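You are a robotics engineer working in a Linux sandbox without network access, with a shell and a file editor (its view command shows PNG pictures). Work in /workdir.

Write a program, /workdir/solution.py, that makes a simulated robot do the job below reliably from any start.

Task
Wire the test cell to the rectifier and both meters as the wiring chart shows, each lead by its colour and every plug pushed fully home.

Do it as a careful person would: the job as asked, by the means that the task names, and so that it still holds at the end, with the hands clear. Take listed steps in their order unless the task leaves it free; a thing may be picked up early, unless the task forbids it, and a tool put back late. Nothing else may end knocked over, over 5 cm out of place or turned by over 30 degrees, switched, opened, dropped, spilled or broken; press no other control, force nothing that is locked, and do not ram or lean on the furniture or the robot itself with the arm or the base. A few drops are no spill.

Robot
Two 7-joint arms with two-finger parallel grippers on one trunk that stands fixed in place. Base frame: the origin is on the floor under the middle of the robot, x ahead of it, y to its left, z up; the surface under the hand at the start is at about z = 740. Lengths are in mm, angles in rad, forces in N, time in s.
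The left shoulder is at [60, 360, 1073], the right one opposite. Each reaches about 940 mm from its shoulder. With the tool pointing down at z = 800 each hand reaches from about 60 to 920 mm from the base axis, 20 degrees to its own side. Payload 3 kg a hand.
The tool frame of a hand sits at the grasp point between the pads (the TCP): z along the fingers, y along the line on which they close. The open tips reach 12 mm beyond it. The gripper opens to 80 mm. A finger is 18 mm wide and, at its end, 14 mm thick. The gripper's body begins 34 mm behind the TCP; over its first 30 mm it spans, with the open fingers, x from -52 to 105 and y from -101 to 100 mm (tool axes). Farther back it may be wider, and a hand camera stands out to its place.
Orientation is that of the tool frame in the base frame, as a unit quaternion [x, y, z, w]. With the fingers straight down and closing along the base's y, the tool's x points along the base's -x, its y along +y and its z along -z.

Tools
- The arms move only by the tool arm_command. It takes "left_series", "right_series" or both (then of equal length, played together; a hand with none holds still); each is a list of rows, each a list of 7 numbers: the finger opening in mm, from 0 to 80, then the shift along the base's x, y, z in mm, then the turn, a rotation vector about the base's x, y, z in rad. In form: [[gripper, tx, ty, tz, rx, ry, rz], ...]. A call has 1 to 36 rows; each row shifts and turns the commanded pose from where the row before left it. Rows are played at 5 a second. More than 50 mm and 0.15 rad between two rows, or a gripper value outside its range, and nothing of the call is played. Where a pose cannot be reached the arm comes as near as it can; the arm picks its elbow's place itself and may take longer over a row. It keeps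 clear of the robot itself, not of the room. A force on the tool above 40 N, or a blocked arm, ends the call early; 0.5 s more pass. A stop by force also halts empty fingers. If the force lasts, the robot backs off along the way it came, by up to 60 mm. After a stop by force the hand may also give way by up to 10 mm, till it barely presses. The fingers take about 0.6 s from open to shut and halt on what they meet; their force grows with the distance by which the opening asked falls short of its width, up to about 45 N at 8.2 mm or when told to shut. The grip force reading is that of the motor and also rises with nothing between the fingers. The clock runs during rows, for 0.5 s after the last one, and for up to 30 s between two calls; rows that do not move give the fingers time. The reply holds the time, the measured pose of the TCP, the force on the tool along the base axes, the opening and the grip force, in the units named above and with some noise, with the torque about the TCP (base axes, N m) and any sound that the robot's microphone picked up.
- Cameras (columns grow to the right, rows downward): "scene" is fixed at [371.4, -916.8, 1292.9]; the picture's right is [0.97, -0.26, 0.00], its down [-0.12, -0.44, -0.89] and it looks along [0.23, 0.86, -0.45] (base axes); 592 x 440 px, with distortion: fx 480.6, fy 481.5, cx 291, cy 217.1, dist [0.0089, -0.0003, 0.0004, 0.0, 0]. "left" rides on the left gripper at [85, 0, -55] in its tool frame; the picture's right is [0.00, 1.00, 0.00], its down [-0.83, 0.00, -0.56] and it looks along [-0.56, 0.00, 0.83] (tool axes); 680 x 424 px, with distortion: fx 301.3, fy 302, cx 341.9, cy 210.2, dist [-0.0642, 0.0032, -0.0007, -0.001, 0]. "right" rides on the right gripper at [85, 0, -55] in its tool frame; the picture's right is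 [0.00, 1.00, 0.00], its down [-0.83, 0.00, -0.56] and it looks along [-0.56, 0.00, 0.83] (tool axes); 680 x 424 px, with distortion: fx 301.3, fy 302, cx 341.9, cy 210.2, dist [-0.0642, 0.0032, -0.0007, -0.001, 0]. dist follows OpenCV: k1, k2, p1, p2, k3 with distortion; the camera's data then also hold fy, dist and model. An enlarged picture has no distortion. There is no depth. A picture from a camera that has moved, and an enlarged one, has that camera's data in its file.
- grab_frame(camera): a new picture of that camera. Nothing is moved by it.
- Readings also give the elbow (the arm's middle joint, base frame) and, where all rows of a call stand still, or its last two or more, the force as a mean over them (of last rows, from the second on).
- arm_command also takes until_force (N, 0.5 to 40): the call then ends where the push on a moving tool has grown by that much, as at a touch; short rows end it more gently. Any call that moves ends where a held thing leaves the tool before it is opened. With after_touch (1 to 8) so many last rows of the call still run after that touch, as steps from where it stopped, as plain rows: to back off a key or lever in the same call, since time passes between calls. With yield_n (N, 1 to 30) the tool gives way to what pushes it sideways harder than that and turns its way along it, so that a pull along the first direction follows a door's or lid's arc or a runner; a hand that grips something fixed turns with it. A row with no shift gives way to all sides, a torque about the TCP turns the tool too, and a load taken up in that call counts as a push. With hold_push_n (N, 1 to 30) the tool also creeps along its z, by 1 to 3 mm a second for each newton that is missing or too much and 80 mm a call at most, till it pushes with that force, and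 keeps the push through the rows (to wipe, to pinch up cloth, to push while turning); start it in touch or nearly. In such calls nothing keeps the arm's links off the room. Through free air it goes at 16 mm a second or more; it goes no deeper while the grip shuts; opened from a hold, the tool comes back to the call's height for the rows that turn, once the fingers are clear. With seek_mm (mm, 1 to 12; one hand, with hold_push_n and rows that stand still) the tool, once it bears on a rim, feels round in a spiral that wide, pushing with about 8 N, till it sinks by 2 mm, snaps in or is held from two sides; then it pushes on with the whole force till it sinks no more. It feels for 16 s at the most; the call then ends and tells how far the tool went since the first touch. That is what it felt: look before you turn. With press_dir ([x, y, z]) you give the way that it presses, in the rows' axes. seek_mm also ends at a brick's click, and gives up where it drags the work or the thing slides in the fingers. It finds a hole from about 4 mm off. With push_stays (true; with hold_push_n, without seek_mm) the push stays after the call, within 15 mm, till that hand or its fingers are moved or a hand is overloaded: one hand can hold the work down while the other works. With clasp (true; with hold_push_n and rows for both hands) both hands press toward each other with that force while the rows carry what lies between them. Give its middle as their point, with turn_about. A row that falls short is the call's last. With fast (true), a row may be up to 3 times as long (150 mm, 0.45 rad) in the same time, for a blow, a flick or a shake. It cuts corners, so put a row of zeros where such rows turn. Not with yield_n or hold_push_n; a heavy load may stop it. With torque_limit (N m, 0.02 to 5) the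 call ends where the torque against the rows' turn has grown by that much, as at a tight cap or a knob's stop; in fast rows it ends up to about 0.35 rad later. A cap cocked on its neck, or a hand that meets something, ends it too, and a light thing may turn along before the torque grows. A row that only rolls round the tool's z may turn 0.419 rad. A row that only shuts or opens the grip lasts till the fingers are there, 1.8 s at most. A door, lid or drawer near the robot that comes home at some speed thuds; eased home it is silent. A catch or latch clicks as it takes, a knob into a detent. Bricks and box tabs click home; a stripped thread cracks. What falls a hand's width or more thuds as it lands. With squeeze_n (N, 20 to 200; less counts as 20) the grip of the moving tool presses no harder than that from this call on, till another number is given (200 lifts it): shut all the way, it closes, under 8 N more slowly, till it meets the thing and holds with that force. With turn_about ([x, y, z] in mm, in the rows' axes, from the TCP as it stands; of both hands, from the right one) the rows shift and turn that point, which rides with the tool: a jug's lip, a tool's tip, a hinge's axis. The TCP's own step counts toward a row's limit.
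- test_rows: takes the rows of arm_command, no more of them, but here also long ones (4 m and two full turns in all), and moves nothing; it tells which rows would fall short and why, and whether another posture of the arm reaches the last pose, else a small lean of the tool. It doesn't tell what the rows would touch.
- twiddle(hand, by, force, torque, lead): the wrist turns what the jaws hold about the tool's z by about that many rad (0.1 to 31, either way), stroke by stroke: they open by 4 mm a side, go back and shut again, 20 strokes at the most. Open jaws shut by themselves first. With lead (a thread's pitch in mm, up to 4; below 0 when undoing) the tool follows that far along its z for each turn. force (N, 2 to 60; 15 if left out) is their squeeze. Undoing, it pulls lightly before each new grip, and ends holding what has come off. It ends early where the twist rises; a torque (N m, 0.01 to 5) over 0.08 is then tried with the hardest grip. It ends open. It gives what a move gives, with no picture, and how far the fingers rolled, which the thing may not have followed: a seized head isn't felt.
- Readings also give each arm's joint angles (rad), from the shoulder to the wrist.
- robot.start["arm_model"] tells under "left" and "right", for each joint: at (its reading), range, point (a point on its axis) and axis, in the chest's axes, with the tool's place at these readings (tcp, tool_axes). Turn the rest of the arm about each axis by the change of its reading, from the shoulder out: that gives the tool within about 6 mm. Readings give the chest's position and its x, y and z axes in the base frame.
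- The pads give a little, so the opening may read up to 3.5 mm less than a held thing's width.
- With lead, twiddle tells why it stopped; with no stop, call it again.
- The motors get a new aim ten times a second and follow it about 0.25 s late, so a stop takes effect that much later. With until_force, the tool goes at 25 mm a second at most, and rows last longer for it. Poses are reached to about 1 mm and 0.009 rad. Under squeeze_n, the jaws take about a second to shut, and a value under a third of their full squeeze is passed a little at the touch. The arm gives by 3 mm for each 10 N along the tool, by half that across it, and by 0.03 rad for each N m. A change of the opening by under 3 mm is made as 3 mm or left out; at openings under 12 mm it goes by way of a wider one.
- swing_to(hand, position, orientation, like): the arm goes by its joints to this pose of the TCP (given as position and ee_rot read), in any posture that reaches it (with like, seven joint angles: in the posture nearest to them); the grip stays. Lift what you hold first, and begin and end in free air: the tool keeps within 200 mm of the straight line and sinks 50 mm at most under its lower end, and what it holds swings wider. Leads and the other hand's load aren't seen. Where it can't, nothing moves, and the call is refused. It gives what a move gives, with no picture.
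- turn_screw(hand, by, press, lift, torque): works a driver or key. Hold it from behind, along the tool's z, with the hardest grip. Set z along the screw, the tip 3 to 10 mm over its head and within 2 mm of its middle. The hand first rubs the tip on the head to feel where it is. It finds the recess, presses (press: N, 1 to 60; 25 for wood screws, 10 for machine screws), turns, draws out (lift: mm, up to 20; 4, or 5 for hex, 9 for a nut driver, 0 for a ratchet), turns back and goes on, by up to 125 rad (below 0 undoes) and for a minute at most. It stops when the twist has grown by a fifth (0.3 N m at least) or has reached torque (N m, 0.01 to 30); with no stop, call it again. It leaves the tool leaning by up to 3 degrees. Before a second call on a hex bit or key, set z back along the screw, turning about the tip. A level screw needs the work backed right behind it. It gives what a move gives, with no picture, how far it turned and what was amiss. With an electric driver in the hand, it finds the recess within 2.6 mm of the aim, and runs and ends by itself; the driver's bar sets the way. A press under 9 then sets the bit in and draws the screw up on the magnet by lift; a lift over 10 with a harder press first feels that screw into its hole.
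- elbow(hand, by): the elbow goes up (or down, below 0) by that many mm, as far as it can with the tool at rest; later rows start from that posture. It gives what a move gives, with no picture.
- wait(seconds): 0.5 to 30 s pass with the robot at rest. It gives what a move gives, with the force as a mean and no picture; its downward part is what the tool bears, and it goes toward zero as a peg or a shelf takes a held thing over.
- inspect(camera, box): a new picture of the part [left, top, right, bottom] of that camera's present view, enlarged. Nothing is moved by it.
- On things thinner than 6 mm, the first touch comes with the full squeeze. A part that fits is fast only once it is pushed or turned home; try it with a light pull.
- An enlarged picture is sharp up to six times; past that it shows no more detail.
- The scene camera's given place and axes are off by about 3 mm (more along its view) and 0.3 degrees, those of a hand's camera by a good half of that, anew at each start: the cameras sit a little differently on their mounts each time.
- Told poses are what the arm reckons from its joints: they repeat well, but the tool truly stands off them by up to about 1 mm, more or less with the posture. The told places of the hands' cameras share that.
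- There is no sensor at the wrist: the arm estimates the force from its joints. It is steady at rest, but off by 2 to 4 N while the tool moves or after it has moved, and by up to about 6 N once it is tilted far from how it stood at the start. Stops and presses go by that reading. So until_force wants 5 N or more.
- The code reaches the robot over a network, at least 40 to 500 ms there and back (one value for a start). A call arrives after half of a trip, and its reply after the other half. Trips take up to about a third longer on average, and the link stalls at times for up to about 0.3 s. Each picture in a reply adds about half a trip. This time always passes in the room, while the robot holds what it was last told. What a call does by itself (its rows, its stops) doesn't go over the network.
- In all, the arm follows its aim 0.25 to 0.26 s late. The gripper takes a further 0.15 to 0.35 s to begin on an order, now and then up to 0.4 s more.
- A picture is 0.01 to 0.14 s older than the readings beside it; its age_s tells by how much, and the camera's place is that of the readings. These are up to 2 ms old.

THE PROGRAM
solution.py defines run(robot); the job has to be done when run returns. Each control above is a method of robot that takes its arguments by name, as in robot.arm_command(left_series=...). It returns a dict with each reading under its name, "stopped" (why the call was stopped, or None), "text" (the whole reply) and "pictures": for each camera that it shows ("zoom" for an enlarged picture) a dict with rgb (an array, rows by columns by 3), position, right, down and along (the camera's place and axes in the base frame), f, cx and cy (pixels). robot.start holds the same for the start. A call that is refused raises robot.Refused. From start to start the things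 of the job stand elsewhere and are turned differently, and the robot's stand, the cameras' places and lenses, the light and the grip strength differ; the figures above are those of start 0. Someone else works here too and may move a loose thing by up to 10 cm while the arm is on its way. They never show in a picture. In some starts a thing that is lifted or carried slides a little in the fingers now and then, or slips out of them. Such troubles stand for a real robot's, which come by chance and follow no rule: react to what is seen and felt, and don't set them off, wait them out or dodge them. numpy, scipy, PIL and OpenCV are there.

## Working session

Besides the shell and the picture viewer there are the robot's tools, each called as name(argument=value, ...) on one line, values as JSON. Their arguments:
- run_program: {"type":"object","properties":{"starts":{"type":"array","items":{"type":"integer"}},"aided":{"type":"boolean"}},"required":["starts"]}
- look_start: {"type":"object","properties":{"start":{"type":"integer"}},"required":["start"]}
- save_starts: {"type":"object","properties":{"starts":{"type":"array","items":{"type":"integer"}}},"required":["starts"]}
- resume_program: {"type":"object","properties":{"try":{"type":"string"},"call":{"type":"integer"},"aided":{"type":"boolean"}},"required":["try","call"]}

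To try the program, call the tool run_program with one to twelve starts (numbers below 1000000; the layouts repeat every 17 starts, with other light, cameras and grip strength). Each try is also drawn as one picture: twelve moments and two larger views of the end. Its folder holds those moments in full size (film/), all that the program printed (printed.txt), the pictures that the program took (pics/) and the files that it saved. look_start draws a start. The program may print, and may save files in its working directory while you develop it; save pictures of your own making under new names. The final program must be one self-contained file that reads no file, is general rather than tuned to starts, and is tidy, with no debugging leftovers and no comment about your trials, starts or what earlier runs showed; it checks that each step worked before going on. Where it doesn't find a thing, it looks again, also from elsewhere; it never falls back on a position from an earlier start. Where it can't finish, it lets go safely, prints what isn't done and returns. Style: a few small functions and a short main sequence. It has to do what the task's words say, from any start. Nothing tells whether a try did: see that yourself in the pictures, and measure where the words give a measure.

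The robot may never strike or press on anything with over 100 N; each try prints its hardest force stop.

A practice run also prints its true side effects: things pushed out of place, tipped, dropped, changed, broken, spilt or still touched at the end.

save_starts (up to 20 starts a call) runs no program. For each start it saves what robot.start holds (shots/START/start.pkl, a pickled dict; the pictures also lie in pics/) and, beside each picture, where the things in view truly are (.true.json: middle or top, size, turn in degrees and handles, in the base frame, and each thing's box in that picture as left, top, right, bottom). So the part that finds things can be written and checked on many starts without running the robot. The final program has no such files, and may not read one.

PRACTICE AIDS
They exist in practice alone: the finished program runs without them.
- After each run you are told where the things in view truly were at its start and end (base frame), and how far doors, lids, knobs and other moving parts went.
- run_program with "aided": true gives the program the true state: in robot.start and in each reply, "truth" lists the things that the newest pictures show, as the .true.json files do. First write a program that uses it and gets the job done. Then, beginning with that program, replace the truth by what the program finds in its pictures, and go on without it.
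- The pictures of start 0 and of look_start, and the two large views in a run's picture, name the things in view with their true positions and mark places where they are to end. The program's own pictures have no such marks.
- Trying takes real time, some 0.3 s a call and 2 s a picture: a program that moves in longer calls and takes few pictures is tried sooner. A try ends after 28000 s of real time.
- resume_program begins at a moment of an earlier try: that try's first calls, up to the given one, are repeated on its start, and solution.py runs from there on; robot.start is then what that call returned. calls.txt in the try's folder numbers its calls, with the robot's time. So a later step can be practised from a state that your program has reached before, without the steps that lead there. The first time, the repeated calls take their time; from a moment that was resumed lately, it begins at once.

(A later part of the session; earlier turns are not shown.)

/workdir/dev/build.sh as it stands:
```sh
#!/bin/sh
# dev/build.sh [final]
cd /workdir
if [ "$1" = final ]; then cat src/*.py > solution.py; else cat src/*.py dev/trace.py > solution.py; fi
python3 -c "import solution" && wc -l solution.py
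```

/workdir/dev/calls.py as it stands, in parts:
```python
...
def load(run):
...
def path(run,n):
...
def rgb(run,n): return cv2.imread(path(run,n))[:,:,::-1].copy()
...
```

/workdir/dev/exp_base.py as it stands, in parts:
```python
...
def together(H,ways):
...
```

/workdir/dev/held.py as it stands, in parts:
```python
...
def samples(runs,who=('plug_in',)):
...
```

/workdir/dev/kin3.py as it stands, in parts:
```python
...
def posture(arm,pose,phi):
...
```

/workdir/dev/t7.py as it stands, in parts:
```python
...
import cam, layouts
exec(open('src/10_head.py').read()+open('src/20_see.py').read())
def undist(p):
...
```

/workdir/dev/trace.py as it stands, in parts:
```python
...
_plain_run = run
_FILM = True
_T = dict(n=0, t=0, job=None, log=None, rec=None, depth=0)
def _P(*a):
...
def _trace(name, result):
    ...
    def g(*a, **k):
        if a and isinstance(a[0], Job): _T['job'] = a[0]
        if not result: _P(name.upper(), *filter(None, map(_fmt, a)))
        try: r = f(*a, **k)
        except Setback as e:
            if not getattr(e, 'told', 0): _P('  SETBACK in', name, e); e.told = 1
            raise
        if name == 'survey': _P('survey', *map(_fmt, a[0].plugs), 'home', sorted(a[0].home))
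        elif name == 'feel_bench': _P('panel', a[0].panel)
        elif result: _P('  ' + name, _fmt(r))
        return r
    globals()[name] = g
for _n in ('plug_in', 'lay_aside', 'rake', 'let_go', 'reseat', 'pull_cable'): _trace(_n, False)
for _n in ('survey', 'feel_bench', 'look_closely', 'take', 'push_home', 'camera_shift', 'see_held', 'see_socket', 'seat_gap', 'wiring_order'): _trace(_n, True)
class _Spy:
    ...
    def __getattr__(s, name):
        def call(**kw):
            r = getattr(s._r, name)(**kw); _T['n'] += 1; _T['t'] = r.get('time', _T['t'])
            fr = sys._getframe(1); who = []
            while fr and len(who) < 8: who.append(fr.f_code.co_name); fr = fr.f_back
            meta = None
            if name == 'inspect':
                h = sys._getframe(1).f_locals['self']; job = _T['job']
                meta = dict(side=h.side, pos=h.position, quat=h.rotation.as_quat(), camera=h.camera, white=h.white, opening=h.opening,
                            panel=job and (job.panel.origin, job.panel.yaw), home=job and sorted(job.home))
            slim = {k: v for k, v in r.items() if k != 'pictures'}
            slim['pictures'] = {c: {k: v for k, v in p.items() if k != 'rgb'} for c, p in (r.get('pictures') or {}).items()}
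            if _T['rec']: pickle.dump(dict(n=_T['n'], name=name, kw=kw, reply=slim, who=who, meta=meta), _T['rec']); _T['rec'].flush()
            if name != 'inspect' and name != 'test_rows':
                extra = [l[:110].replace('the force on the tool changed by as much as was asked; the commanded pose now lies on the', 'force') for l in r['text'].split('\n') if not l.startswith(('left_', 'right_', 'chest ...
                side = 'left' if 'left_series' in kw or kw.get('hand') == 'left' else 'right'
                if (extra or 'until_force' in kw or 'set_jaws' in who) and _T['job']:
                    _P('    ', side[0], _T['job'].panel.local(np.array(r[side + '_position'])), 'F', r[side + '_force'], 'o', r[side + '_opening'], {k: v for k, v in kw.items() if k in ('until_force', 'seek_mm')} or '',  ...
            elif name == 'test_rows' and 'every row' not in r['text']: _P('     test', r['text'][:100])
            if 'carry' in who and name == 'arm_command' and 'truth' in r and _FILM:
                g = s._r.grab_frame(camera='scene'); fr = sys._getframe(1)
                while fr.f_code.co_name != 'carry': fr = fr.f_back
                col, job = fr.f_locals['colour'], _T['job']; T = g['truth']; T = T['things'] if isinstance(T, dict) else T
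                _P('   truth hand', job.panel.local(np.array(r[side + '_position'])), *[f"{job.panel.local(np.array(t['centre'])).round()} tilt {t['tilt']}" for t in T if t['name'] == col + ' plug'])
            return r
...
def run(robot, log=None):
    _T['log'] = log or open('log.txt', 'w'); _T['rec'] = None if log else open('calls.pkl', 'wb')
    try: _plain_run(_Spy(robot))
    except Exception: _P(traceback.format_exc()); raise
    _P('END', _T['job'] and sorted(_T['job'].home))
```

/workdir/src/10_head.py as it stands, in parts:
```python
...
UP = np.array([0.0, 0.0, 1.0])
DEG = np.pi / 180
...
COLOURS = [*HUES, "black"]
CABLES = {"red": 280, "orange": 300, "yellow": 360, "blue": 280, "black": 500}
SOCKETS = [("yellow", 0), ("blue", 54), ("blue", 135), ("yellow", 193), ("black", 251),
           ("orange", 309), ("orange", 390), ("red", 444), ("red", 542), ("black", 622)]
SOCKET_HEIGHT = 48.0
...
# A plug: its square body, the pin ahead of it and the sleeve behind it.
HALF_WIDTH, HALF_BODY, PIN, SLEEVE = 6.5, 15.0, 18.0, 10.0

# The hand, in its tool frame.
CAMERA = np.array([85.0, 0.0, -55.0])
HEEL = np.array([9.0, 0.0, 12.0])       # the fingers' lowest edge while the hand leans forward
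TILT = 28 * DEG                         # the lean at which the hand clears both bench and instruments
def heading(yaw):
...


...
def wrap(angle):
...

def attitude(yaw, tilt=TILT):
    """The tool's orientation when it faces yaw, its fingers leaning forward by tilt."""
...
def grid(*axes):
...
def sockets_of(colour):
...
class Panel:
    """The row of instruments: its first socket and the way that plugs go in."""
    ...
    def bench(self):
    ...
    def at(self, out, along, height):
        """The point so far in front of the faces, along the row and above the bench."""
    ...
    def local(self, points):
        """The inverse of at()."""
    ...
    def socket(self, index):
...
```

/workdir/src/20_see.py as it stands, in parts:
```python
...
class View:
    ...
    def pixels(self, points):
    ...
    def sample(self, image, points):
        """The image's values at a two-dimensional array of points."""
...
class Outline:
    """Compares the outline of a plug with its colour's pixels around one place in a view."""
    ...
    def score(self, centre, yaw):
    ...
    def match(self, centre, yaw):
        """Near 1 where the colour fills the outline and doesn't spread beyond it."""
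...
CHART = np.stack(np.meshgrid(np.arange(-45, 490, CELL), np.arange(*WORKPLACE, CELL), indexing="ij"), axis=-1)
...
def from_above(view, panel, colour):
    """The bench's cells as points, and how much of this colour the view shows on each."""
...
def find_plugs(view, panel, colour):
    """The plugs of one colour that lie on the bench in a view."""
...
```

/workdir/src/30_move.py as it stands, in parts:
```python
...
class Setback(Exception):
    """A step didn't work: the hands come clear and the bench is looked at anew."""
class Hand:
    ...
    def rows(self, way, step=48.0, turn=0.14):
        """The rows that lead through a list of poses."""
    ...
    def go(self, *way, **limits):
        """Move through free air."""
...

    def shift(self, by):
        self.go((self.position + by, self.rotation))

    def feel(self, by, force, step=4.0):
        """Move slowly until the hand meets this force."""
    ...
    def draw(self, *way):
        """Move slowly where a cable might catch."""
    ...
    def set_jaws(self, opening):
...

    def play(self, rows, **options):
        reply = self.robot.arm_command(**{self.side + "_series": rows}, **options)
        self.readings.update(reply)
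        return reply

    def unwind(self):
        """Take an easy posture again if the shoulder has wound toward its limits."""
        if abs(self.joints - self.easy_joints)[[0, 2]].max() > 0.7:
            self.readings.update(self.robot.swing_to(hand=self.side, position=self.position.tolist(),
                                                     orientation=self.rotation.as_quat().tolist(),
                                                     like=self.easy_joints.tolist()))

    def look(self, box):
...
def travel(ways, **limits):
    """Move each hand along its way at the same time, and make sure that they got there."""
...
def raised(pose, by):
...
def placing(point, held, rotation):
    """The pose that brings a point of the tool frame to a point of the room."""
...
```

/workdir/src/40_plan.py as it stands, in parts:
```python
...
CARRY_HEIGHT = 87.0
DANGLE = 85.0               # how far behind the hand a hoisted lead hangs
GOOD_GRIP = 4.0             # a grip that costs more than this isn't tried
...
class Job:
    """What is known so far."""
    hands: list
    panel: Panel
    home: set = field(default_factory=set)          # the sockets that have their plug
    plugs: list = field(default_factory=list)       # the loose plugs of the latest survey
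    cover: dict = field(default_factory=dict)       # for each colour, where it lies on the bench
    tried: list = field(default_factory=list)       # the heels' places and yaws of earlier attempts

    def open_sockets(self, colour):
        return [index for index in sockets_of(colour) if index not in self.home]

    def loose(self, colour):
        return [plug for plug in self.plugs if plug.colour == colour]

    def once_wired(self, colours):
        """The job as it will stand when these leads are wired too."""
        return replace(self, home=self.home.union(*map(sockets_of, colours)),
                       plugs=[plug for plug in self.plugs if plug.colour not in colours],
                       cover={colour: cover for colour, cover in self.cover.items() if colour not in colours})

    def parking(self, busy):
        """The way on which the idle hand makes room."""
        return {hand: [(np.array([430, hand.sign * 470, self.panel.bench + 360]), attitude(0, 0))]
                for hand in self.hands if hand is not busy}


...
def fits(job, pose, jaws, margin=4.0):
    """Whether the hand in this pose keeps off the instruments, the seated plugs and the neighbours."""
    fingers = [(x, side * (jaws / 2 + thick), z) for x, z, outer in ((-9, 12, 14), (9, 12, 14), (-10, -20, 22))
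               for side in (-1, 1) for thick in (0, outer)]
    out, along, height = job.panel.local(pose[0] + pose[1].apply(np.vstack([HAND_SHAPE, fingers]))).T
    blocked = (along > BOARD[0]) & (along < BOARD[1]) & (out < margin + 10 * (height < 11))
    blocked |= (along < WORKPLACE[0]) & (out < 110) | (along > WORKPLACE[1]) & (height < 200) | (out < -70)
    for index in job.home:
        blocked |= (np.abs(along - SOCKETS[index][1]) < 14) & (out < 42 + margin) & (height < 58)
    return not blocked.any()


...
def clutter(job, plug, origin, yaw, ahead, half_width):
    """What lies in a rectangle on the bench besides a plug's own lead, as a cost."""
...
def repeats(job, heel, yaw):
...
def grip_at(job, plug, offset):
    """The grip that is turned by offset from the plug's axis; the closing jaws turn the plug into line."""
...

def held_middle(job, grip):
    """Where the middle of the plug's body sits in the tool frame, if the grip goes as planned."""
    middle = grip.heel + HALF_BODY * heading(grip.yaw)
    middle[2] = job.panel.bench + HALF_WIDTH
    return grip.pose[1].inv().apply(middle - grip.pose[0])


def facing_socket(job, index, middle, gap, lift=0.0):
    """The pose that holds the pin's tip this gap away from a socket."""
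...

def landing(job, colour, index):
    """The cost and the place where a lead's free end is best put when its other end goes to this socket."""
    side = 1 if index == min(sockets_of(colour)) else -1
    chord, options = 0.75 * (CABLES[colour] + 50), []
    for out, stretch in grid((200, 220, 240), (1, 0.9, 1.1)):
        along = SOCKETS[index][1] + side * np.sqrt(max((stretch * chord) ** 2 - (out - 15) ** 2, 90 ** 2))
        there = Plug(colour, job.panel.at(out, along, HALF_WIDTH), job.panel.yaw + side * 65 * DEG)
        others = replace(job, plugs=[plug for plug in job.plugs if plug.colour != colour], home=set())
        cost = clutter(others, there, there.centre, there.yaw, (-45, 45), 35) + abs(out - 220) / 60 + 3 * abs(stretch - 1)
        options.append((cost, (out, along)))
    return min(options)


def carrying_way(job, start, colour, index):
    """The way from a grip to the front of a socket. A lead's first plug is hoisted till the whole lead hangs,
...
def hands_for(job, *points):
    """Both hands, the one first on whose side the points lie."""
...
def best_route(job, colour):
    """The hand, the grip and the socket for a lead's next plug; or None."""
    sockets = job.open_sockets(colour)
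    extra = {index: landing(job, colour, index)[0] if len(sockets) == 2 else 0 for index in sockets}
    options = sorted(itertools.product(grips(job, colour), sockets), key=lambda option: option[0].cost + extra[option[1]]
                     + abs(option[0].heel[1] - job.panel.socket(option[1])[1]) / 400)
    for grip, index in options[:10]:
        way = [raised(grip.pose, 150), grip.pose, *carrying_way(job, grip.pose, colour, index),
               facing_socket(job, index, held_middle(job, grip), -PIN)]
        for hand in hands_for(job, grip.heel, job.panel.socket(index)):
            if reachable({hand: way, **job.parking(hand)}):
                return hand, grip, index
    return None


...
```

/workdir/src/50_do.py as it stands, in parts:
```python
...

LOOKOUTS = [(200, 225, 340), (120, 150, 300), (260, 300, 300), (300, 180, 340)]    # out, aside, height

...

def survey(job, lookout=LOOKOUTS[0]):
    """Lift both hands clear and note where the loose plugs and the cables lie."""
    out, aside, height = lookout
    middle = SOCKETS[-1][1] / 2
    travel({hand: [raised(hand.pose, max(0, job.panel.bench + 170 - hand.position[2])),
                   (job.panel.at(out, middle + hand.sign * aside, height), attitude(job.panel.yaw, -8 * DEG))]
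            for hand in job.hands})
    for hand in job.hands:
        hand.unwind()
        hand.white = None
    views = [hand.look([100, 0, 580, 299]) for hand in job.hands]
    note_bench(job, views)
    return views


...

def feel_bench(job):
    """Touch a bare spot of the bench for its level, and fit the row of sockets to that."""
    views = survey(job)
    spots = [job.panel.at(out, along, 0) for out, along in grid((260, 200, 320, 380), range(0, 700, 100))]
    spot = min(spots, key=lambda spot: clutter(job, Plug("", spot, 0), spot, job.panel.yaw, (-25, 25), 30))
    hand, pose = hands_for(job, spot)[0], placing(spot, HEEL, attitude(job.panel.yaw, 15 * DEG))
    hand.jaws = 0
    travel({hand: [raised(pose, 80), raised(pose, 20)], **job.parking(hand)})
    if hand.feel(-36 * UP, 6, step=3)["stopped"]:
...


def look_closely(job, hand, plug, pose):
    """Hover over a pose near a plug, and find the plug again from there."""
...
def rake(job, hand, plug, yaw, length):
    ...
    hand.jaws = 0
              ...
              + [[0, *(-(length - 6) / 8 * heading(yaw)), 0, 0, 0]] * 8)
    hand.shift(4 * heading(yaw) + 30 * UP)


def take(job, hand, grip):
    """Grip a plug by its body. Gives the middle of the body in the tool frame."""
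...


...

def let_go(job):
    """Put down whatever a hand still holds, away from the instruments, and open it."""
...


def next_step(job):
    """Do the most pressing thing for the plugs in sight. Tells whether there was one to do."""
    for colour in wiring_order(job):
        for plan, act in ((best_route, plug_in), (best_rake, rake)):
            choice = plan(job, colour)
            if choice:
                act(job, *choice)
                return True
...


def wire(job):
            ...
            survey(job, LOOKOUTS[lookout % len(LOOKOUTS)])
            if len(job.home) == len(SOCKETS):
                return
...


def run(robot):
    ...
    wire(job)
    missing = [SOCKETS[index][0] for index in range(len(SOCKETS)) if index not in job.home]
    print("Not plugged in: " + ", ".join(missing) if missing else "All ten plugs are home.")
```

```bash
cd /workdir && cp -r src old/src_v2 && python3 - <<'EOF'
import re
def sub(path, old, new, count=1):
    s=open(path).read(); assert old in s, (path, old[:60]); open(path,'w').write(s.replace(old,new,count))

# ---- seeing
open('src/20_see.py','a').write('''

def seat_gap(view, panel, index):
    """How far the plug in a socket stands off its home; None if there is no plug."""
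    colour, along = SOCKETS[index]
    places = {gap: panel.at(SEATED + gap, along, SOCKET_HEIGHT) for gap in range(-3, 20)}
    outline = Outline(view, colour, places[0])
    gap = max(places, key=lambda gap: outline.score(places[gap], panel.yaw))
    return gap if outline.match(places[gap], panel.yaw) > 0.55 else None


def find_hole(view, panel, index):
    """The middle of a socket's dark hole, or where it ought to be if it is hidden."""
    steps = np.arange(-12, 12, 0.1)
    places = panel.at(0, SOCKETS[index][1] + steps[:, None, None], SOCKET_HEIGHT + steps[:, None])
    light = np.log(view.sample(view.rgb.max(axis=2), places) + 0.04)
    dip = (cv2.GaussianBlur(light, (0, 0), 12) - cv2.GaussianBlur(light, (0, 0), 22))[70:-70, 70:-70]
    return places[70:-70, 70:-70].reshape(-1, 3)[np.argmin(dip)] if dip.min() < -0.1 else panel.socket(index)


def arc(x, radius):
    turns = np.linspace(-100, 100, 12) * DEG
    return np.column_stack([np.full(12, x), radius * np.sin(turns), radius * np.cos(turns)])


# The edges of a plug as seen from behind, from the middle of its rear face: the far and the near
# end of its top, its bottom, its sides, and both ends of its sleeve.
PLUG_EDGES = np.vstack([grid((28.8, 0.3), np.linspace(-4.5, 4.5, 12), (HALF_WIDTH,)),
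                        grid((1,), np.r_[-5:-3:6j, 3:5:6j], (-HALF_WIDTH,)),
                        grid((1.2,), (-6.4, 6.4), np.linspace(-5, 1, 6)), arc(0, 4.4), arc(-11, 3)])


def fit_held(view, tcp, rotation):
    """The tip of the held plug's pin in the tool frame, and the angle by which that pin points up."""
    light = cv2.GaussianBlur(np.log(view.rgb + 0.04), (0, 0), 1)
    edges = (cv2.Sobel(light, -1, 0, 1) ** 2 + cv2.Sobel(light, -1, 1, 0) ** 2).sum(axis=2)
    edges /= edges + 0.16
    level = rotation * attitude(0).inv()
    shifts = grid(np.arange(-10, 11, 2), np.arange(-0.9, 1, 0.3), np.arange(-4, 13, 0.2))
    rears, fits = tcp + rotation.apply(HEEL) + level.apply(shifts + UP), []
    for pitch in np.arange(-16.5, 16.6, 1.5) * DEG:
        lean = level * Rotation.from_euler("y", -pitch)
        points = rears[:, None] + lean.apply(PLUG_EDGES)
        support = view.sample(edges, points).reshape(len(rears), 6, 12).mean(axis=2)
        top_hidden = view.pixels(points[:, 5])[:, 1] < view.pixels(points[:, 17])[:, 1] + 5
        support[top_hidden, 0] = 0.5
        scores = support @ (1, 1, 1, 1, 1.5, 1.5) - 0.6 * abs(pitch)
        fits.append((scores.max(), pitch, rears[np.argmax(scores)] + lean.apply([2 * HALF_BODY + PIN, 0, 0])))
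    _, pitch, tip = max(fits, key=lambda fit: fit[0])
    return rotation.inv().apply(tip - tcp), pitch
''')
sub('src/10_head.py','''HALF_WIDTH, HALF_BODY, PIN, SLEEVE = 6.5, 15.0, 18.0, 10.0
''','''HALF_WIDTH, HALF_BODY, PIN, SLEEVE = 6.5, 15.0, 18.0, 10.0
SEATED = 14.0               # from the face to the middle of a plug that is home
''')

# ---- moving
sub('src/30_move.py','''    def unwind(self):
        """Take an easy posture again if the shoulder has wound toward its limits."""
        if abs(self.joints - self.easy_joints)[[0, 2]].max() > 0.7:
            self.readings.update(self.robot.swing_to(hand=self.side, position=self.position.tolist(),
                                                     orientation=self.rotation.as_quat().tolist(),
                                                     like=self.easy_joints.tolist()))
''','''    def wound(self):
        """Whether the shoulder or the wrist has turned far from its easy posture."""
        return np.any(abs(self.joints - self.easy_joints)[[0, 2, 4]] > (0.7, 0.7, 1.4))

    def swing(self, pose):
        """Go by the joints, into an easy posture."""
        try:
            self.readings.update(self.robot.swing_to(hand=self.side, position=pose[0].tolist(),
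                                                     orientation=pose[1].as_quat().tolist(),
                                                     like=self.easy_joints.tolist()))
        except self.robot.Refused:
            self.go(pose)
''')

# ---- planning
sub('src/40_plan.py','DANGLE = 85.0 ','DANGLE = 72.0 ')
sub('src/40_plan.py','''    home: set = field(default_factory=set)          # the sockets that have their plug
''','''    fed: dict = field(default_factory=dict)         # the sockets given a plug, and whether it was felt to go home
    seats: dict = field(default_factory=dict)       # the sockets seen with a plug, and the gap behind it
''')
sub('src/40_plan.py','''        return [index for index in sockets_of(colour) if index not in self.home]
''','''        return [index for index in sockets_of(colour) if index not in self.seats]

    def is_home(self, index):
        return index in self.seats and self.seats[index] <= 3 and self.fed[index]
''')
sub('src/40_plan.py','''replace(self, home=self.home.union(*map(sockets_of, colours)),''','''replace(self, seats=self.seats | {index: 0 for colour in colours for index in sockets_of(colour)},''')
sub('src/40_plan.py','for index in job.home:','for index in job.seats:')
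sub('src/40_plan.py',', home=set())',', seats={})')
sub('src/40_plan.py','''        cost = clutter(others, there, there.centre, there.yaw, (-45, 45), 35) + abs(out - 220) / 60 + 3 * abs(stretch - 1)
''','''        inward = side * there.centre[1] < -60
        cost = (clutter(others, there, there.centre, there.yaw, (-45, 45), 35) + inward
                + abs(out - 220) / 60 + 3 * abs(stretch - 1))
''')
s=open('src/40_plan.py').read()
a=s.index('def held_middle'); b=s.index('def landing')
s=s[:a]+'''def seated_pose(job, index, gap=0.0):
    """The pose that holds a plug which is this far from home in its socket."""
    heel = job.panel.at(SEATED + HALF_BODY + gap, SOCKETS[index][1], SOCKET_HEIGHT - 4.5)
    return placing(heel, HEEL, attitude(job.panel.yaw))


'''+s[b:]
s=s.replace('''               facing_socket(job, index, held_middle(job, grip), -PIN)]''','''               seated_pose(job, index)]''')
open('src/40_plan.py','w').write(s)

# ---- working
s=open('src/50_do.py').read()
a=s.index('def survey'); b=s.index('def feel_bench')
s=s[:a]+'''def come_clear(job, lookout=LOOKOUTS[0]):
    """Lift the hands and back them off, then bring them to where they overlook the bench."""
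    for hand in sorted(job.hands, key=lambda hand: (abs(hand.position[1]) > 460, hand.position[2])):
        out, along, height = job.panel.local(hand.position)
        if height < 170:
            hand.play(hand.rows([(job.panel.at(out, along, max(height, 125)), hand.rotation),
                                 (job.panel.at(max(out, 140), along, 175), hand.rotation)]))
        place = job.panel.at(lookout[0], MID_ROW + hand.sign * lookout[1], lookout[2])
        hand.swing((place, attitude(job.panel.yaw, -8 * DEG)))


def survey(job, lookout=LOOKOUTS[0]):
    """Note from above which sockets have their plug, and where the loose plugs and the cables lie."""
    come_clear(job, lookout)
    for hand in job.hands:
        hand.white = None
    views = [hand.look([100, 0, 580, 299]) for hand in job.hands]
    gaps = {index: seat_gap(views[SOCKETS[index][1] < MID_ROW], job.panel, index) for index in job.fed}
    job.seats = {index: gap for index, gap in gaps.items() if gap is not None}
    note_bench(job, views)
    return views


def note_bench(job, views):
    job.plugs = []
    for colour in COLOURS:
        left, right = (from_above(view, job.panel, colour)[1] for view in views)
        job.cover[colour] = np.where(CHART[..., 1] > MID_ROW, left, right)
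        count = len(job.open_sockets(colour))
        seen = [plug for view in views for plug in find_plugs(view, job.panel, colour)] if count else []
        for plug in sorted(seen, key=lambda plug: -plug.match):
            if len(job.loose(colour)) < count and all(norm(plug.centre - other.centre) > 15 for other in job.loose(colour)):
                job.plugs.append(plug)


'''+s[b:]
a=s.index('def take'); b=s.index('def let_go')
s=s[:a]+'''def close_on(hand, colour):
    hand.set_jaws(0)
    if not 10.5 < hand.opening < 13.5:
        raise Setback(f"the grip on the {colour} plug is not good")


def take(job, hand, grip):
    """Grip a loose plug by its body."""
    job.tried.append((grip.heel, grip.yaw))
    hand.jaws = grip.jaws
    seen = look_closely(job, hand, grip.plug, grip.pose)
    grip = grip_at(job, seen, wrap(grip.yaw - seen.yaw))
    if not fits(job, grip.pose, hand.jaws, margin=1.5):
        raise Setback("there is no room for the hand")
    hand.go(raised(grip.pose, 16))
    hand.feel(grip.pose[0] - hand.position, 7)
    if (hand.position + hand.rotation.apply(HEEL))[2] > job.panel.bench + 8:
        raise Setback("the hand met something on its way down")
    close_on(hand, seen.colour)


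def carry(job, hand, colour, index):
    way = carrying_way(job, hand.pose, colour, index)
    hand.draw(*way[:2])
    for pose in way[2:]:
        hand.go(pose, step=25, turn=0.1)
        hand.check_hold()
        if pose[0][2] > job.panel.bench + CABLES[colour] + 90 and hand.wound():
            hand.swing(pose)


def take_aim(job, hand, index):
    """Look at the held plug and its socket together. Gives the pose with the pin level and its tip at the hole."""
    hand.go((job.panel.at(100, SOCKETS[index][1], SOCKET_HEIGHT - 9), attitude(job.panel.yaw)))
    view = hand.look([262, 240, 422, 400])
    hand.check_hold()
    hole, (tip, pitch) = find_hole(view, job.panel, index), fit_held(view, *hand.pose)
    for tilt in np.arange(min(TILT - pitch, 42 * DEG), 44 * DEG, DEG):
        position, rotation = placing(hole, tip, attitude(job.panel.yaw, tilt))
        if fits(job, (position + PIN * heading(job.panel.yaw), rotation), hand.opening, margin=1):
            return position, rotation
    raise Setback("the plug sits too deep in the fingers")


def push_home(job, hand, aim):
    """Feed the pin into its socket and push. Tells whether the plug snapped in, and how deep the pin went."""
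    def depth():
        return (hand.position - aim[0]) @ ahead

    def snapped():
        return any("snap" in reply["text"] for reply in replies)

    ahead = heading(job.panel.yaw)
    for _ in range(2):
        hand.go((aim[0] - 9 * ahead, aim[1]))
    replies = [hand.feel((9 + PIN + 6) * ahead, 12, step=3)]
    if depth() < 11 and not snapped():
        replies.append(hand.play([[0] * 7] * 2, hold_push_n=20, press_dir=ahead.tolist(), seek_mm=5))
    for force in (24, 34):
        if depth() > 6 and (force < 30 or not snapped()):
            replies.append(hand.feel((max(PIN - depth(), 0) + 16) * ahead, force, step=2))
    return snapped(), depth()


def release(job, hand):
    hand.set_jaws(30)
    hand.play(hand.rows([(hand.position + 45 * UP - 20 * heading(job.panel.yaw), hand.rotation)]))


def plug_in(job, hand, grip, index):
    take(job, hand, grip)
    carry(job, hand, grip.plug.colour, index)
    for _ in range(3):
        job.fed[index] = False
        job.fed[index], depth = push_home(job, hand, take_aim(job, hand, index))
        if job.fed[index] or depth > PIN - 1:
            release(job, hand)
            return
        hand.go((hand.position - (depth + 15) * heading(job.panel.yaw), hand.rotation), step=8)
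    raise Setback(f"the {grip.plug.colour} plug doesn't go in")


def push_again(job, index):
    """Take a plug that sits in its socket, and push it home."""
    pose = seated_pose(job, index, job.seats[index])
    job.tried.append((job.panel.socket(index), job.panel.yaw))
    hand = hands_for(job, pose[0])[0]
    hand.jaws = 30
    travel({hand: [raised(pose, 150), raised(pose, 24)], **job.parking(hand)})
    hand.feel(-24 * UP, 7)
    close_on(hand, SOCKETS[index][0])
    job.fed[index] = bool(hand.feel((job.seats[index] + 20) * heading(job.panel.yaw), 30, step=2)["stopped"])
    release(job, hand)


'''+s[b:]
s=s.replace('''    """Do the most pressing thing for the plugs in sight. Tells whether there was one to do."""
''','''    """Do the most pressing thing for the plugs in sight. Tells whether there was one to do."""
    for index in job.seats:
        if not job.is_home(index) and repeats(job, job.panel.socket(index), job.panel.yaw) < 2:
            push_again(job, index)
            return True
''')
s=s.replace("if len(job.home) == len(SOCKETS):","if all(map(job.is_home, range(len(SOCKETS)))):")
s=s.replace("if index not in job.home]","if not job.is_home(index)]")
s=s.replace('''LOOKOUTS = [''','''MID_ROW = SOCKETS[-1][1] / 2
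LOOKOUTS = [''')
open('src/50_do.py','w').write(s)
sub('src/30_move.py','''    def play(self''','''    def check_hold(self):
        if self.opening < 10.5:
            raise Setback("the plug slipped out")

    def play(self''')
sub('src/30_move.py','''    def shift(self, by):
        self.go((self.position + by, self.rotation))

''','')
sub('src/50_do.py','hand.shift(4 * heading(yaw) + 30 * UP)','hand.go((hand.position + 4 * heading(yaw) + 30 * UP, hand.rotation))')

# trace
s=open('dev/trace.py').read()
s=s.replace("'home', sorted(a[0].home))","'home', *[f'{k}:{v}' for k, v in sorted(a[0].seats.items())])").replace("sorted(job.home)","sorted(job.seats)").replace("sorted(_T['job'].home)","sorted(_T['job'].seats.items())")
s=s.replace("'reseat', 'pull_cable'","'push_again', 'unplug'").replace("'see_held', 'see_socket', 'seat_gap', ","'fit_held', 'find_hole', ").replace("'take', ","")
s=s.replace("        elif name == 'feel_bench'","        elif name == 'fit_held': _P('  held', attitude(0).apply(r[0] - HEEL) - [48, 0, 4.5], 'pitch %.0f' % (r[1] / DEG))\n        elif name == 'find_hole': _P('  hole', r - a[1].socket(a[2]))\n        elif name == 'feel_bench'")
s=s.replace("_FILM = True","_FILM = False")
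s=s.replace("            r = getattr(s._r, name)(**kw); _T","            try: r = getattr(s._r, name)(**kw)\n            except s.Refused as e: _P('  REFUSED', name, str(e)[:150]); raise\n            _T")
open('dev/trace.py','w').write(s)
EOF
sh dev/build.sh && cat > dev/h4.py <<'EOF'
import sys; sys.path.insert(0,'/workdir/dev')
from held import *
import numpy as np, time
np.set_printoptions(precision=1,suppress=True)
P=json.load(open('/workdir/dev/panels.json')); AL=np.array([0,54,135,193,251,309,390,444,542,622])
E=[];H=[]
for run,c,v,t in samples(sys.argv[1:],('plug_in','take_aim')):
    m=c['meta']; R=Rotation.from_quat(m['quat']); x0,y0=P[str(int(run.split('start')[1])%17)]; idx=np.argmin(abs(AL+y0-t['centre'][1]))
    t0=time.time(); tip,p=S.fit_held.__closure__[0].cell_contents(v,m['pos'],R) if 0 else [c_.cell_contents for c_ in S.fit_held.__closure__ if callable(c_.cell_contents)][0](v,m['pos'],R); dt=time.time()-t0
    hole=[c_.cell_contents for c_ in S.find_hole.__closure__ if callable(c_.cell_contents)][0](v,S.Panel(*m['panel']),idx)
    W=m['pos']+R.apply(tip); tt=np.array(t['centre'])+29*np.array([np.cos(p),0,np.sin(np.radians(t['tilt']-90))])
    e=(hole-W)-([x0,y0+AL[idx],788]-tt); E.append(e); H.append(hole-S.Panel(*m['panel']).socket(idx))
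    if abs(t['tilt']-90-np.degrees(p))>1.6 or abs(e[1:]).max()>1.3 or not H[-1].any(): print(run,c['n'],t['name'],t['tilt']-90,np.degrees(p).round(),e,H[-1])
print(np.mean(E,0),np.std(E,0),np.std(H,0),dt)
EOF
python3 dev/h4.py 008_start13 008_start15 008_start4 008_start11
```

```text
1004 solution.py
008_start13 86 blue plug 4 4.0 [-3.4  1.3  0.7] [-0.   1.5 -0.4]
008_start4 88 red plug 0 0.0 [-1.6  1.3 -0.5] [ 0.   1.9 -0.6]
008_start11 48 blue plug -9 -14.0 [-4.8  0.8  3.6] [ 0.   0.5 -0.8]
008_start11 97 blue plug -15 2.0 [ -6.2   0.5 -12.7] [ 0.   0.8 -0.6]
[-3.1  0.5 -0. ] [1.6 0.4 2.4] [0.  0.9 0.4] 0.7542767524719238
```

```bash
cd /workdir && python3 - <<'EOF'
def sub(path, old, new, count=1):
    s=open(path).read(); assert old in s, (path, old[:60]); open(path,'w').write(s.replace(old,new,count))
sub('src/20_see.py','''    shifts = grid(np.arange(-10, 11, 2), np.arange(-0.9, 1, 0.3), np.arange(-4, 13, 0.2))
    rears, fits = tcp + rotation.apply(HEEL) + level.apply(shifts + UP), []
''','''    shifts = grid(np.arange(-10, 11, 2), np.arange(-0.9, 1, 0.3), np.arange(-3, 14, 0.2))
    rears, fits = tcp + rotation.apply(HEEL) + level.apply(shifts), []
''')
sub('src/20_see.py','''        scores = support @ (1, 1, 1, 1, 1.5, 1.5) - 0.6 * abs(pitch)
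        fits.append((scores.max(), pitch, rears[np.argmax(scores)] + lean.apply([2 * HALF_BODY + PIN, 0, 0])))
''','''        oddness = 0.6 * abs(pitch) + 0.1 * np.maximum(shifts[:, 2] + 2 * HALF_BODY * pitch - HALF_WIDTH, 0)
        scores = support @ (1, 1, 1, 1, 1.5, 1.5) - oddness
        fits.append((scores.max(), pitch, rears[np.argmax(scores)] + lean.apply([PLUG_LENGTH, 0, 0])))
''')
sub('src/10_head.py','''SEATED = 14.0 ''','''PLUG_LENGTH = 45.0          # from the body's rear face to the pin's tip
SEATED = 14.0 ''')
EOF
sed -i 's/- \[48, 0, 4.5\]/- [45, 0, 4.5]/' dev/trace.py; sh dev/build.sh; python3 dev/h4.py 008_start13 008_start15 008_start4 008_start11
```

```text
1006 solution.py
008_start13 86 blue plug 4 4.0 [-0.4  1.3  0.9] [-0.   1.5 -0.4]
008_start4 88 red plug 0 0.0 [ 1.4  1.3 -0.5] [ 0.   1.9 -0.6]
008_start11 48 blue plug -9 -14.0 [-1.9  0.8  2.9] [ 0.   0.5 -0.8]
008_start11 97 blue plug -15 -10.0 [-14.9  -0.4  -4.8] [ 0.   0.8 -0.6]
[-0.5  0.5  0.2] [3.  0.5 1.1] [0.  0.9 0.4] 0.4919137954711914
```

run_program(starts=[11,15,4,1,0,5], aided=true)

```text
start 11: the program ran to its end; ended at 497 s after 255 calls; force stops 0; side effects: none; picture: runs/009_start11/film.png
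truly, at the start (base frame, mm): black lead middle [456.0, 3.0, 743.0]; black plug middle [459.0, 280.0, 746.0], turned 93.0 degrees; black plug middle [453.0, -274.0, 746.0], turned 100.0 degrees; yellow lead middle [564.0, -38.0, 743.0]; yellow plug middle [590.0, 167.0, 746.0], turned 82.0 degrees; yellow plug middle [536.0, -243.0, 746.0], turned 91.0 degrees; orange lead middle [513.0, 50.0, 743.0]; orange plug middle [504.0, 227.0, 746.0], turned 24.0 degrees; orange plug middle [522.0, -127.0, 746.0], turned 161.0 degrees; blue lead middle [591.0, -166.0, 743.0]; blue plug middle [579.0, 1.0, 746.0], turned -168.0 degrees; blue plug middle [603.0, -332.0, 746.0], turned 125.0 degrees; red lead middle [607.0, 177.0, 743.0]; red plug middle [594.0, 343.0, 746.0], turned -90.0 degrees; red plug middle [611.0, 10.0, 746.0], turned -107.0 degrees
truly, at the end (base frame, mm): black lead middle [573.0, 100.0, 759.0]; black plug middle [680.0, 285.0, 788.0], turned -45.0 degrees; black plug middle [680.0, -86.0, 788.0], turned -132.0 degrees; yellow lead middle [580.0, -240.0, 763.0]; yellow plug middle [680.0, -144.0, 788.0], turned -63.0 degrees; yellow plug middle [680.0, -337.0, 788.0], turned 117.0 degrees; orange lead middle [587.0, 12.0, 765.0]; orange plug middle [680.0, 53.0, 788.0], turned 69.0 degrees; orange plug middle [680.0, -28.0, 788.0], turned -135.0 degrees; blue lead middle [591.0, -244.0, 767.0]; blue plug middle [680.0, -283.0, 788.0], turned -56.0 degrees; blue plug middle [680.0, -202.0, 788.0], turned -108.0 degrees; red lead middle [592.0, 154.0, 767.0]; red plug middle [680.0, 205.0, 788.0], turned -60.0 degrees; red plug middle [680.0, 107.0, 788.0], turned -50.0 degrees
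All ten plugs are home.

start 15: the program ran to its end; ended at 469 s after 241 calls; force stops 0; side effects: none; picture: runs/009_start15/film.png
truly, at the start (base frame, mm): black lead middle [479.0, 93.0, 743.0]; black plug middle [531.0, 364.0, 746.0], turned 96.0 degrees; black plug middle [410.0, -175.0, 746.0], turned 111.0 degrees; yellow lead middle [495.0, -159.0, 743.0]; yellow plug middle [507.0, 48.0, 747.0], turned -94.0 degrees; yellow plug middle [489.0, -366.0, 746.0], turned 151.0 degrees; orange lead middle [481.0, 41.0, 744.0]; orange plug middle [429.0, 209.0, 746.0], turned 0.0 degrees; orange plug middle [548.0, -122.0, 746.0], turned 137.0 degrees; blue lead middle [563.0, -38.0, 743.0]; blue plug middle [571.0, 129.0, 746.0], turned 150.0 degrees; blue plug middle [556.0, -205.0, 746.0], turned 41.0 degrees; red lead middle [624.0, 156.0, 743.0]; red plug middle [605.0, 322.0, 746.0], turned -73.0 degrees; red plug middle [643.0, -10.0, 746.0], turned -154.0 degrees
truly, at the end (base frame, mm): black lead middle [573.0, 99.0, 760.0]; black plug middle [680.0, 285.0, 788.0], turned 10.0 degrees; black plug middle [680.0, -86.0, 788.0], turned -169.0 degrees; yellow lead middle [580.0, -240.0, 763.0]; yellow plug middle [680.0, -337.0, 788.0], turned -39.0 degrees; yellow plug middle [680.0, -144.0, 788.0], turned 102.0 degrees; orange lead middle [585.0, 12.0, 765.0]; orange plug middle [679.0, -28.0, 788.0], turned -174.0 degrees; orange plug middle [680.0, 53.0, 788.0], turned 177.0 degrees; blue lead middle [591.0, -245.0, 768.0]; blue plug middle [680.0, -283.0, 788.0], turned -42.0 degrees; blue plug middle [680.0, -202.0, 788.0], turned 156.0 degrees; red lead middle [591.0, 154.0, 767.0]; red plug middle [679.0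, 107.0, 788.0], turned 10.0 degrees; red plug middle [680.0, 205.0, 788.0], turned -148.0 degrees
All ten plugs are home.

start 4: the program ran to its end; ended at 488 s after 264 calls; force stops 1, the hardest at 40 N; side effects: none; picture: runs/009_start4/film.png
truly, at the start (base frame, mm): black lead middle [430.0, 122.0, 743.0]; black plug middle [444.0, 398.0, 746.0], turned 90.0 degrees; black plug middle [415.0, -155.0, 746.0], turned 98.0 degrees; yellow lead middle [577.0, -60.0, 743.0]; yellow plug middle [513.0, 137.0, 746.0], turned -79.0 degrees; yellow plug middle [640.0, -257.0, 746.0], turned 168.0 degrees; orange lead middle [524.0, 135.0, 743.0]; orange plug middle [502.0, 311.0, 746.0], turned 31.0 degrees; orange plug middle [546.0, -41.0, 746.0], turned 156.0 degrees; blue lead middle [613.0, 6.0, 743.0]; blue plug middle [643.0, 170.0, 746.0], turned -173.0 degrees; blue plug middle [589.0, -159.0, 746.0], turned -109.0 degrees; red lead middle [623.0, 133.0, 745.0]; red plug middle [622.0, 300.0, 746.0], turned 64.0 degrees; red plug middle [645.0, -31.0, 747.0], turned -75.0 degrees
truly, at the end (base frame, mm): black lead middle [573.0, 151.0, 759.0]; black plug middle [680.0, 335.0, 788.0], turned 45.0 degrees; black plug middle [680.0, -36.0, 788.0], turned 116.0 degrees; yellow lead middle [580.0, -190.0, 763.0]; yellow plug middle [680.0, -94.0, 788.0], turned -60.0 degrees; yellow plug middle [680.0, -287.0, 788.0], turned 83.0 degrees; orange lead middle [587.0, 62.0, 765.0]; orange plug middle [680.0, 103.0, 788.0], turned 78.0 degrees; orange plug middle [680.0, 22.0, 788.0], turned -130.0 degrees; blue lead middle [592.0, -193.0, 766.0]; blue plug middle [680.0, -233.0, 788.0], turned -103.0 degrees; blue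 plug middle [680.0, -152.0, 788.0], turned 93.0 degrees; red lead middle [595.0, 189.0, 769.0]; red plug middle [680.0, 157.0, 788.0], turned -90.0 degrees; red plug middle [679.0, 255.0, 788.0], turned 90.0 degrees
All ten plugs are home.

start 1: the program ran to its end; ended at 558 s after 278 calls; force stops 1, the hardest at 40 N; side effects: none; picture: runs/009_start1/film.png
truly, at the start (base frame, mm): black lead middle [497.0, 107.0, 743.0]; black plug middle [519.0, 383.0, 746.0], turned 88.0 degrees; black plug middle [474.0, -169.0, 746.0], turned 96.0 degrees; yellow lead middle [566.0, 53.0, 743.0]; yellow plug middle [611.0, 255.0, 746.0], turned 75.0 degrees; yellow plug middle [520.0, -149.0, 746.0], turned 98.0 degrees; orange lead middle [573.0, 220.0, 744.0]; orange plug middle [572.0, 397.0, 746.0], turned 142.0 degrees; orange plug middle [583.0, 43.0, 747.0], turned -85.0 degrees; blue lead middle [637.0, -140.0, 743.0]; blue plug middle [639.0, 27.0, 746.0], turned 171.0 degrees; blue plug middle [636.0, -307.0, 746.0], turned 148.0 degrees; red lead middle [705.0, 283.0, 743.0]; red plug middle [699.0, 449.0, 746.0], turned -78.0 degrees; red plug middle [711.0, 116.0, 746.0], turned -159.0 degrees
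truly, at the end (base frame, mm): black lead middle [623.0, 199.0, 759.0]; black plug middle [730.0, 385.0, 788.0], turned -61.0 degrees; black plug middle [730.0, 13.0, 788.0], turned -135.0 degrees; yellow lead middle [630.0, -140.0, 763.0]; yellow plug middle [730.0, -44.0, 788.0], turned -80.0 degrees; yellow plug middle [730.0, -237.0, 788.0], turned 112.0 degrees; orange lead middle [637.0, 112.0, 764.0]; orange plug middle [730.0, 153.0, 788.0], turned 7.0 degrees; orange plug middle [730.0, 72.0, 788.0], turned -95.0 degrees; blue lead middle [641.0, -144.0, 766.0]; blue plug middle [730.0, -102.0, 788.0], turned -48.0 degrees; blue plug middle [730.0, -183.0, 788.0], turned -107.0 degrees; red lead middle [643.0, 255.0, 767.0]; red plug middle [730.0, 207.0, 788.0], turned 58.0 degrees; red plug middle [730.0, 305.0, 788.0], turned -81.0 degrees
All ten plugs are home.

start 0: the program ran to its end; ended at 703 s after 338 calls; force stops 0; side effects: none; picture: runs/009_start0/film.png
truly, at the start (base frame, mm): black lead middle [646.0, 122.0, 743.0]; black plug middle [644.0, 399.0, 746.0], turned 93.0 degrees; black plug middle [650.0, -155.0, 746.0], turned 91.0 degrees; yellow lead middle [598.0, -240.0, 743.0]; yellow plug middle [546.0, -39.0, 746.0], turned 105.0 degrees; yellow plug middle [649.0, -440.0, 746.0], turned 172.0 degrees; orange lead middle [594.0, 76.0, 743.0]; orange plug middle [602.0, 253.0, 746.0], turned 18.0 degrees; orange plug middle [586.0, -101.0, 746.0], turned 156.0 degrees; blue lead middle [723.0, -279.0, 743.0]; blue plug middle [707.0, -113.0, 746.0], turned 115.0 degrees; blue plug middle [739.0, -445.0, 746.0], turned 67.0 degrees; red lead middle [682.0, 153.0, 743.0]; red plug middle [705.0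, 319.0, 746.0], turned 79.0 degrees; red plug middle [667.0, -13.0, 746.0], turned 118.0 degrees; masking cap middle [536.0, 530.0, 768.0], turned -90.0 degrees
truly, at the end (base frame, mm): black lead middle [622.0, 97.0, 759.0]; black plug middle [730.0, 285.0, 788.0], turned -17.0 degrees; black plug middle [730.0, -86.0, 788.0], turned -130.0 degrees; yellow lead middle [630.0, -240.0, 763.0]; yellow plug middle [730.0, -337.0, 788.0], turned -139.0 degrees; yellow plug middle [730.0, -144.0, 788.0], turned -134.0 degrees; orange lead middle [637.0, 14.0, 764.0]; orange plug middle [730.0, 53.0, 788.0], turned 69.0 degrees; orange plug middle [730.0, -28.0, 788.0], turned 150.0 degrees; blue lead middle [641.0, -245.0, 766.0]; blue plug middle [730.0, -202.0, 788.0], turned -67.0 degrees; blue plug middle [730.0, -283.0, 788.0], turned 154.0 degrees; red lead middle [642.0, 155.0, 766.0]; red plug middle [729.0, 205.0, 788.0], turned 14.0 degrees; red plug middle [730.0, 107.0, 788.0], turned -105.0 degrees
All ten plugs are home.

start 5: the program ran to its end; ended at 582 s after 388 calls; force stops 0; side effects: none; picture: runs/009_start5/film.png
truly, at the start (base frame, mm): black lead middle [642.0, -56.0, 743.0]; black plug middle [604.0, 205.0, 746.0], turned 0.0 degrees; black plug middle [728.0, -307.0, 746.0], turned 28.0 degrees; yellow lead middle [592.0, -157.0, 743.0]; yellow plug middle [578.0, 49.0, 746.0], turned 160.0 degrees; yellow plug middle [609.0, -364.0, 746.0], turned 101.0 degrees; orange lead middle [687.0, 107.0, 743.0]; orange plug middle [647.0, 280.0, 746.0], turned 64.0 degrees; orange plug middle [724.0, -66.0, 746.0], turned 122.0 degrees; blue lead middle [649.0, -86.0, 744.0]; blue plug middle [680.0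, 78.0, 746.0], turned 107.0 degrees; blue plug middle [641.0, -252.0, 746.0], turned -22.0 degrees; red lead middle [747.0, 233.0, 743.0]; red plug middle [739.0, 399.0, 746.0], turned -77.0 degrees; red plug middle [755.0, 66.0, 746.0], turned -158.0 degrees
truly, at the end (base frame, mm): black lead middle [672.0, 149.0, 760.0]; black plug middle [780.0, -36.0, 788.0], turned 50.0 degrees; black plug middle [780.0, 335.0, 788.0], turned 92.0 degrees; yellow lead middle [611.0, -143.0, 743.0]; yellow plug middle [631.0, 63.0, 746.0], turned 34.0 degrees; yellow plug middle [609.0, -350.0, 746.0], turned 107.0 degrees; orange lead middle [688.0, 59.0, 764.0]; orange plug middle [780.0, 103.0, 788.0], turned 71.0 degrees; orange plug middle [780.0, 22.0, 788.0], turned 76.0 degrees; blue lead middle [691.0, -194.0, 766.0]; blue plug middle [780.0, -233.0, 788.0], turned -23.0 degrees; blue plug middle [780.0, -152.0, 788.0], turned 124.0 degrees; red lead middle [692.0, 205.0, 767.0]; red plug middle [780.0, 157.0, 788.0], turned -5.0 degrees; red plug middle [780.0, 255.0, 788.0], turned 15.0 degrees; masking cap middle [586.0, 580.0, 768.0], turned -90.0 degrees
Not plugged in: yellow, blue, yellow
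```

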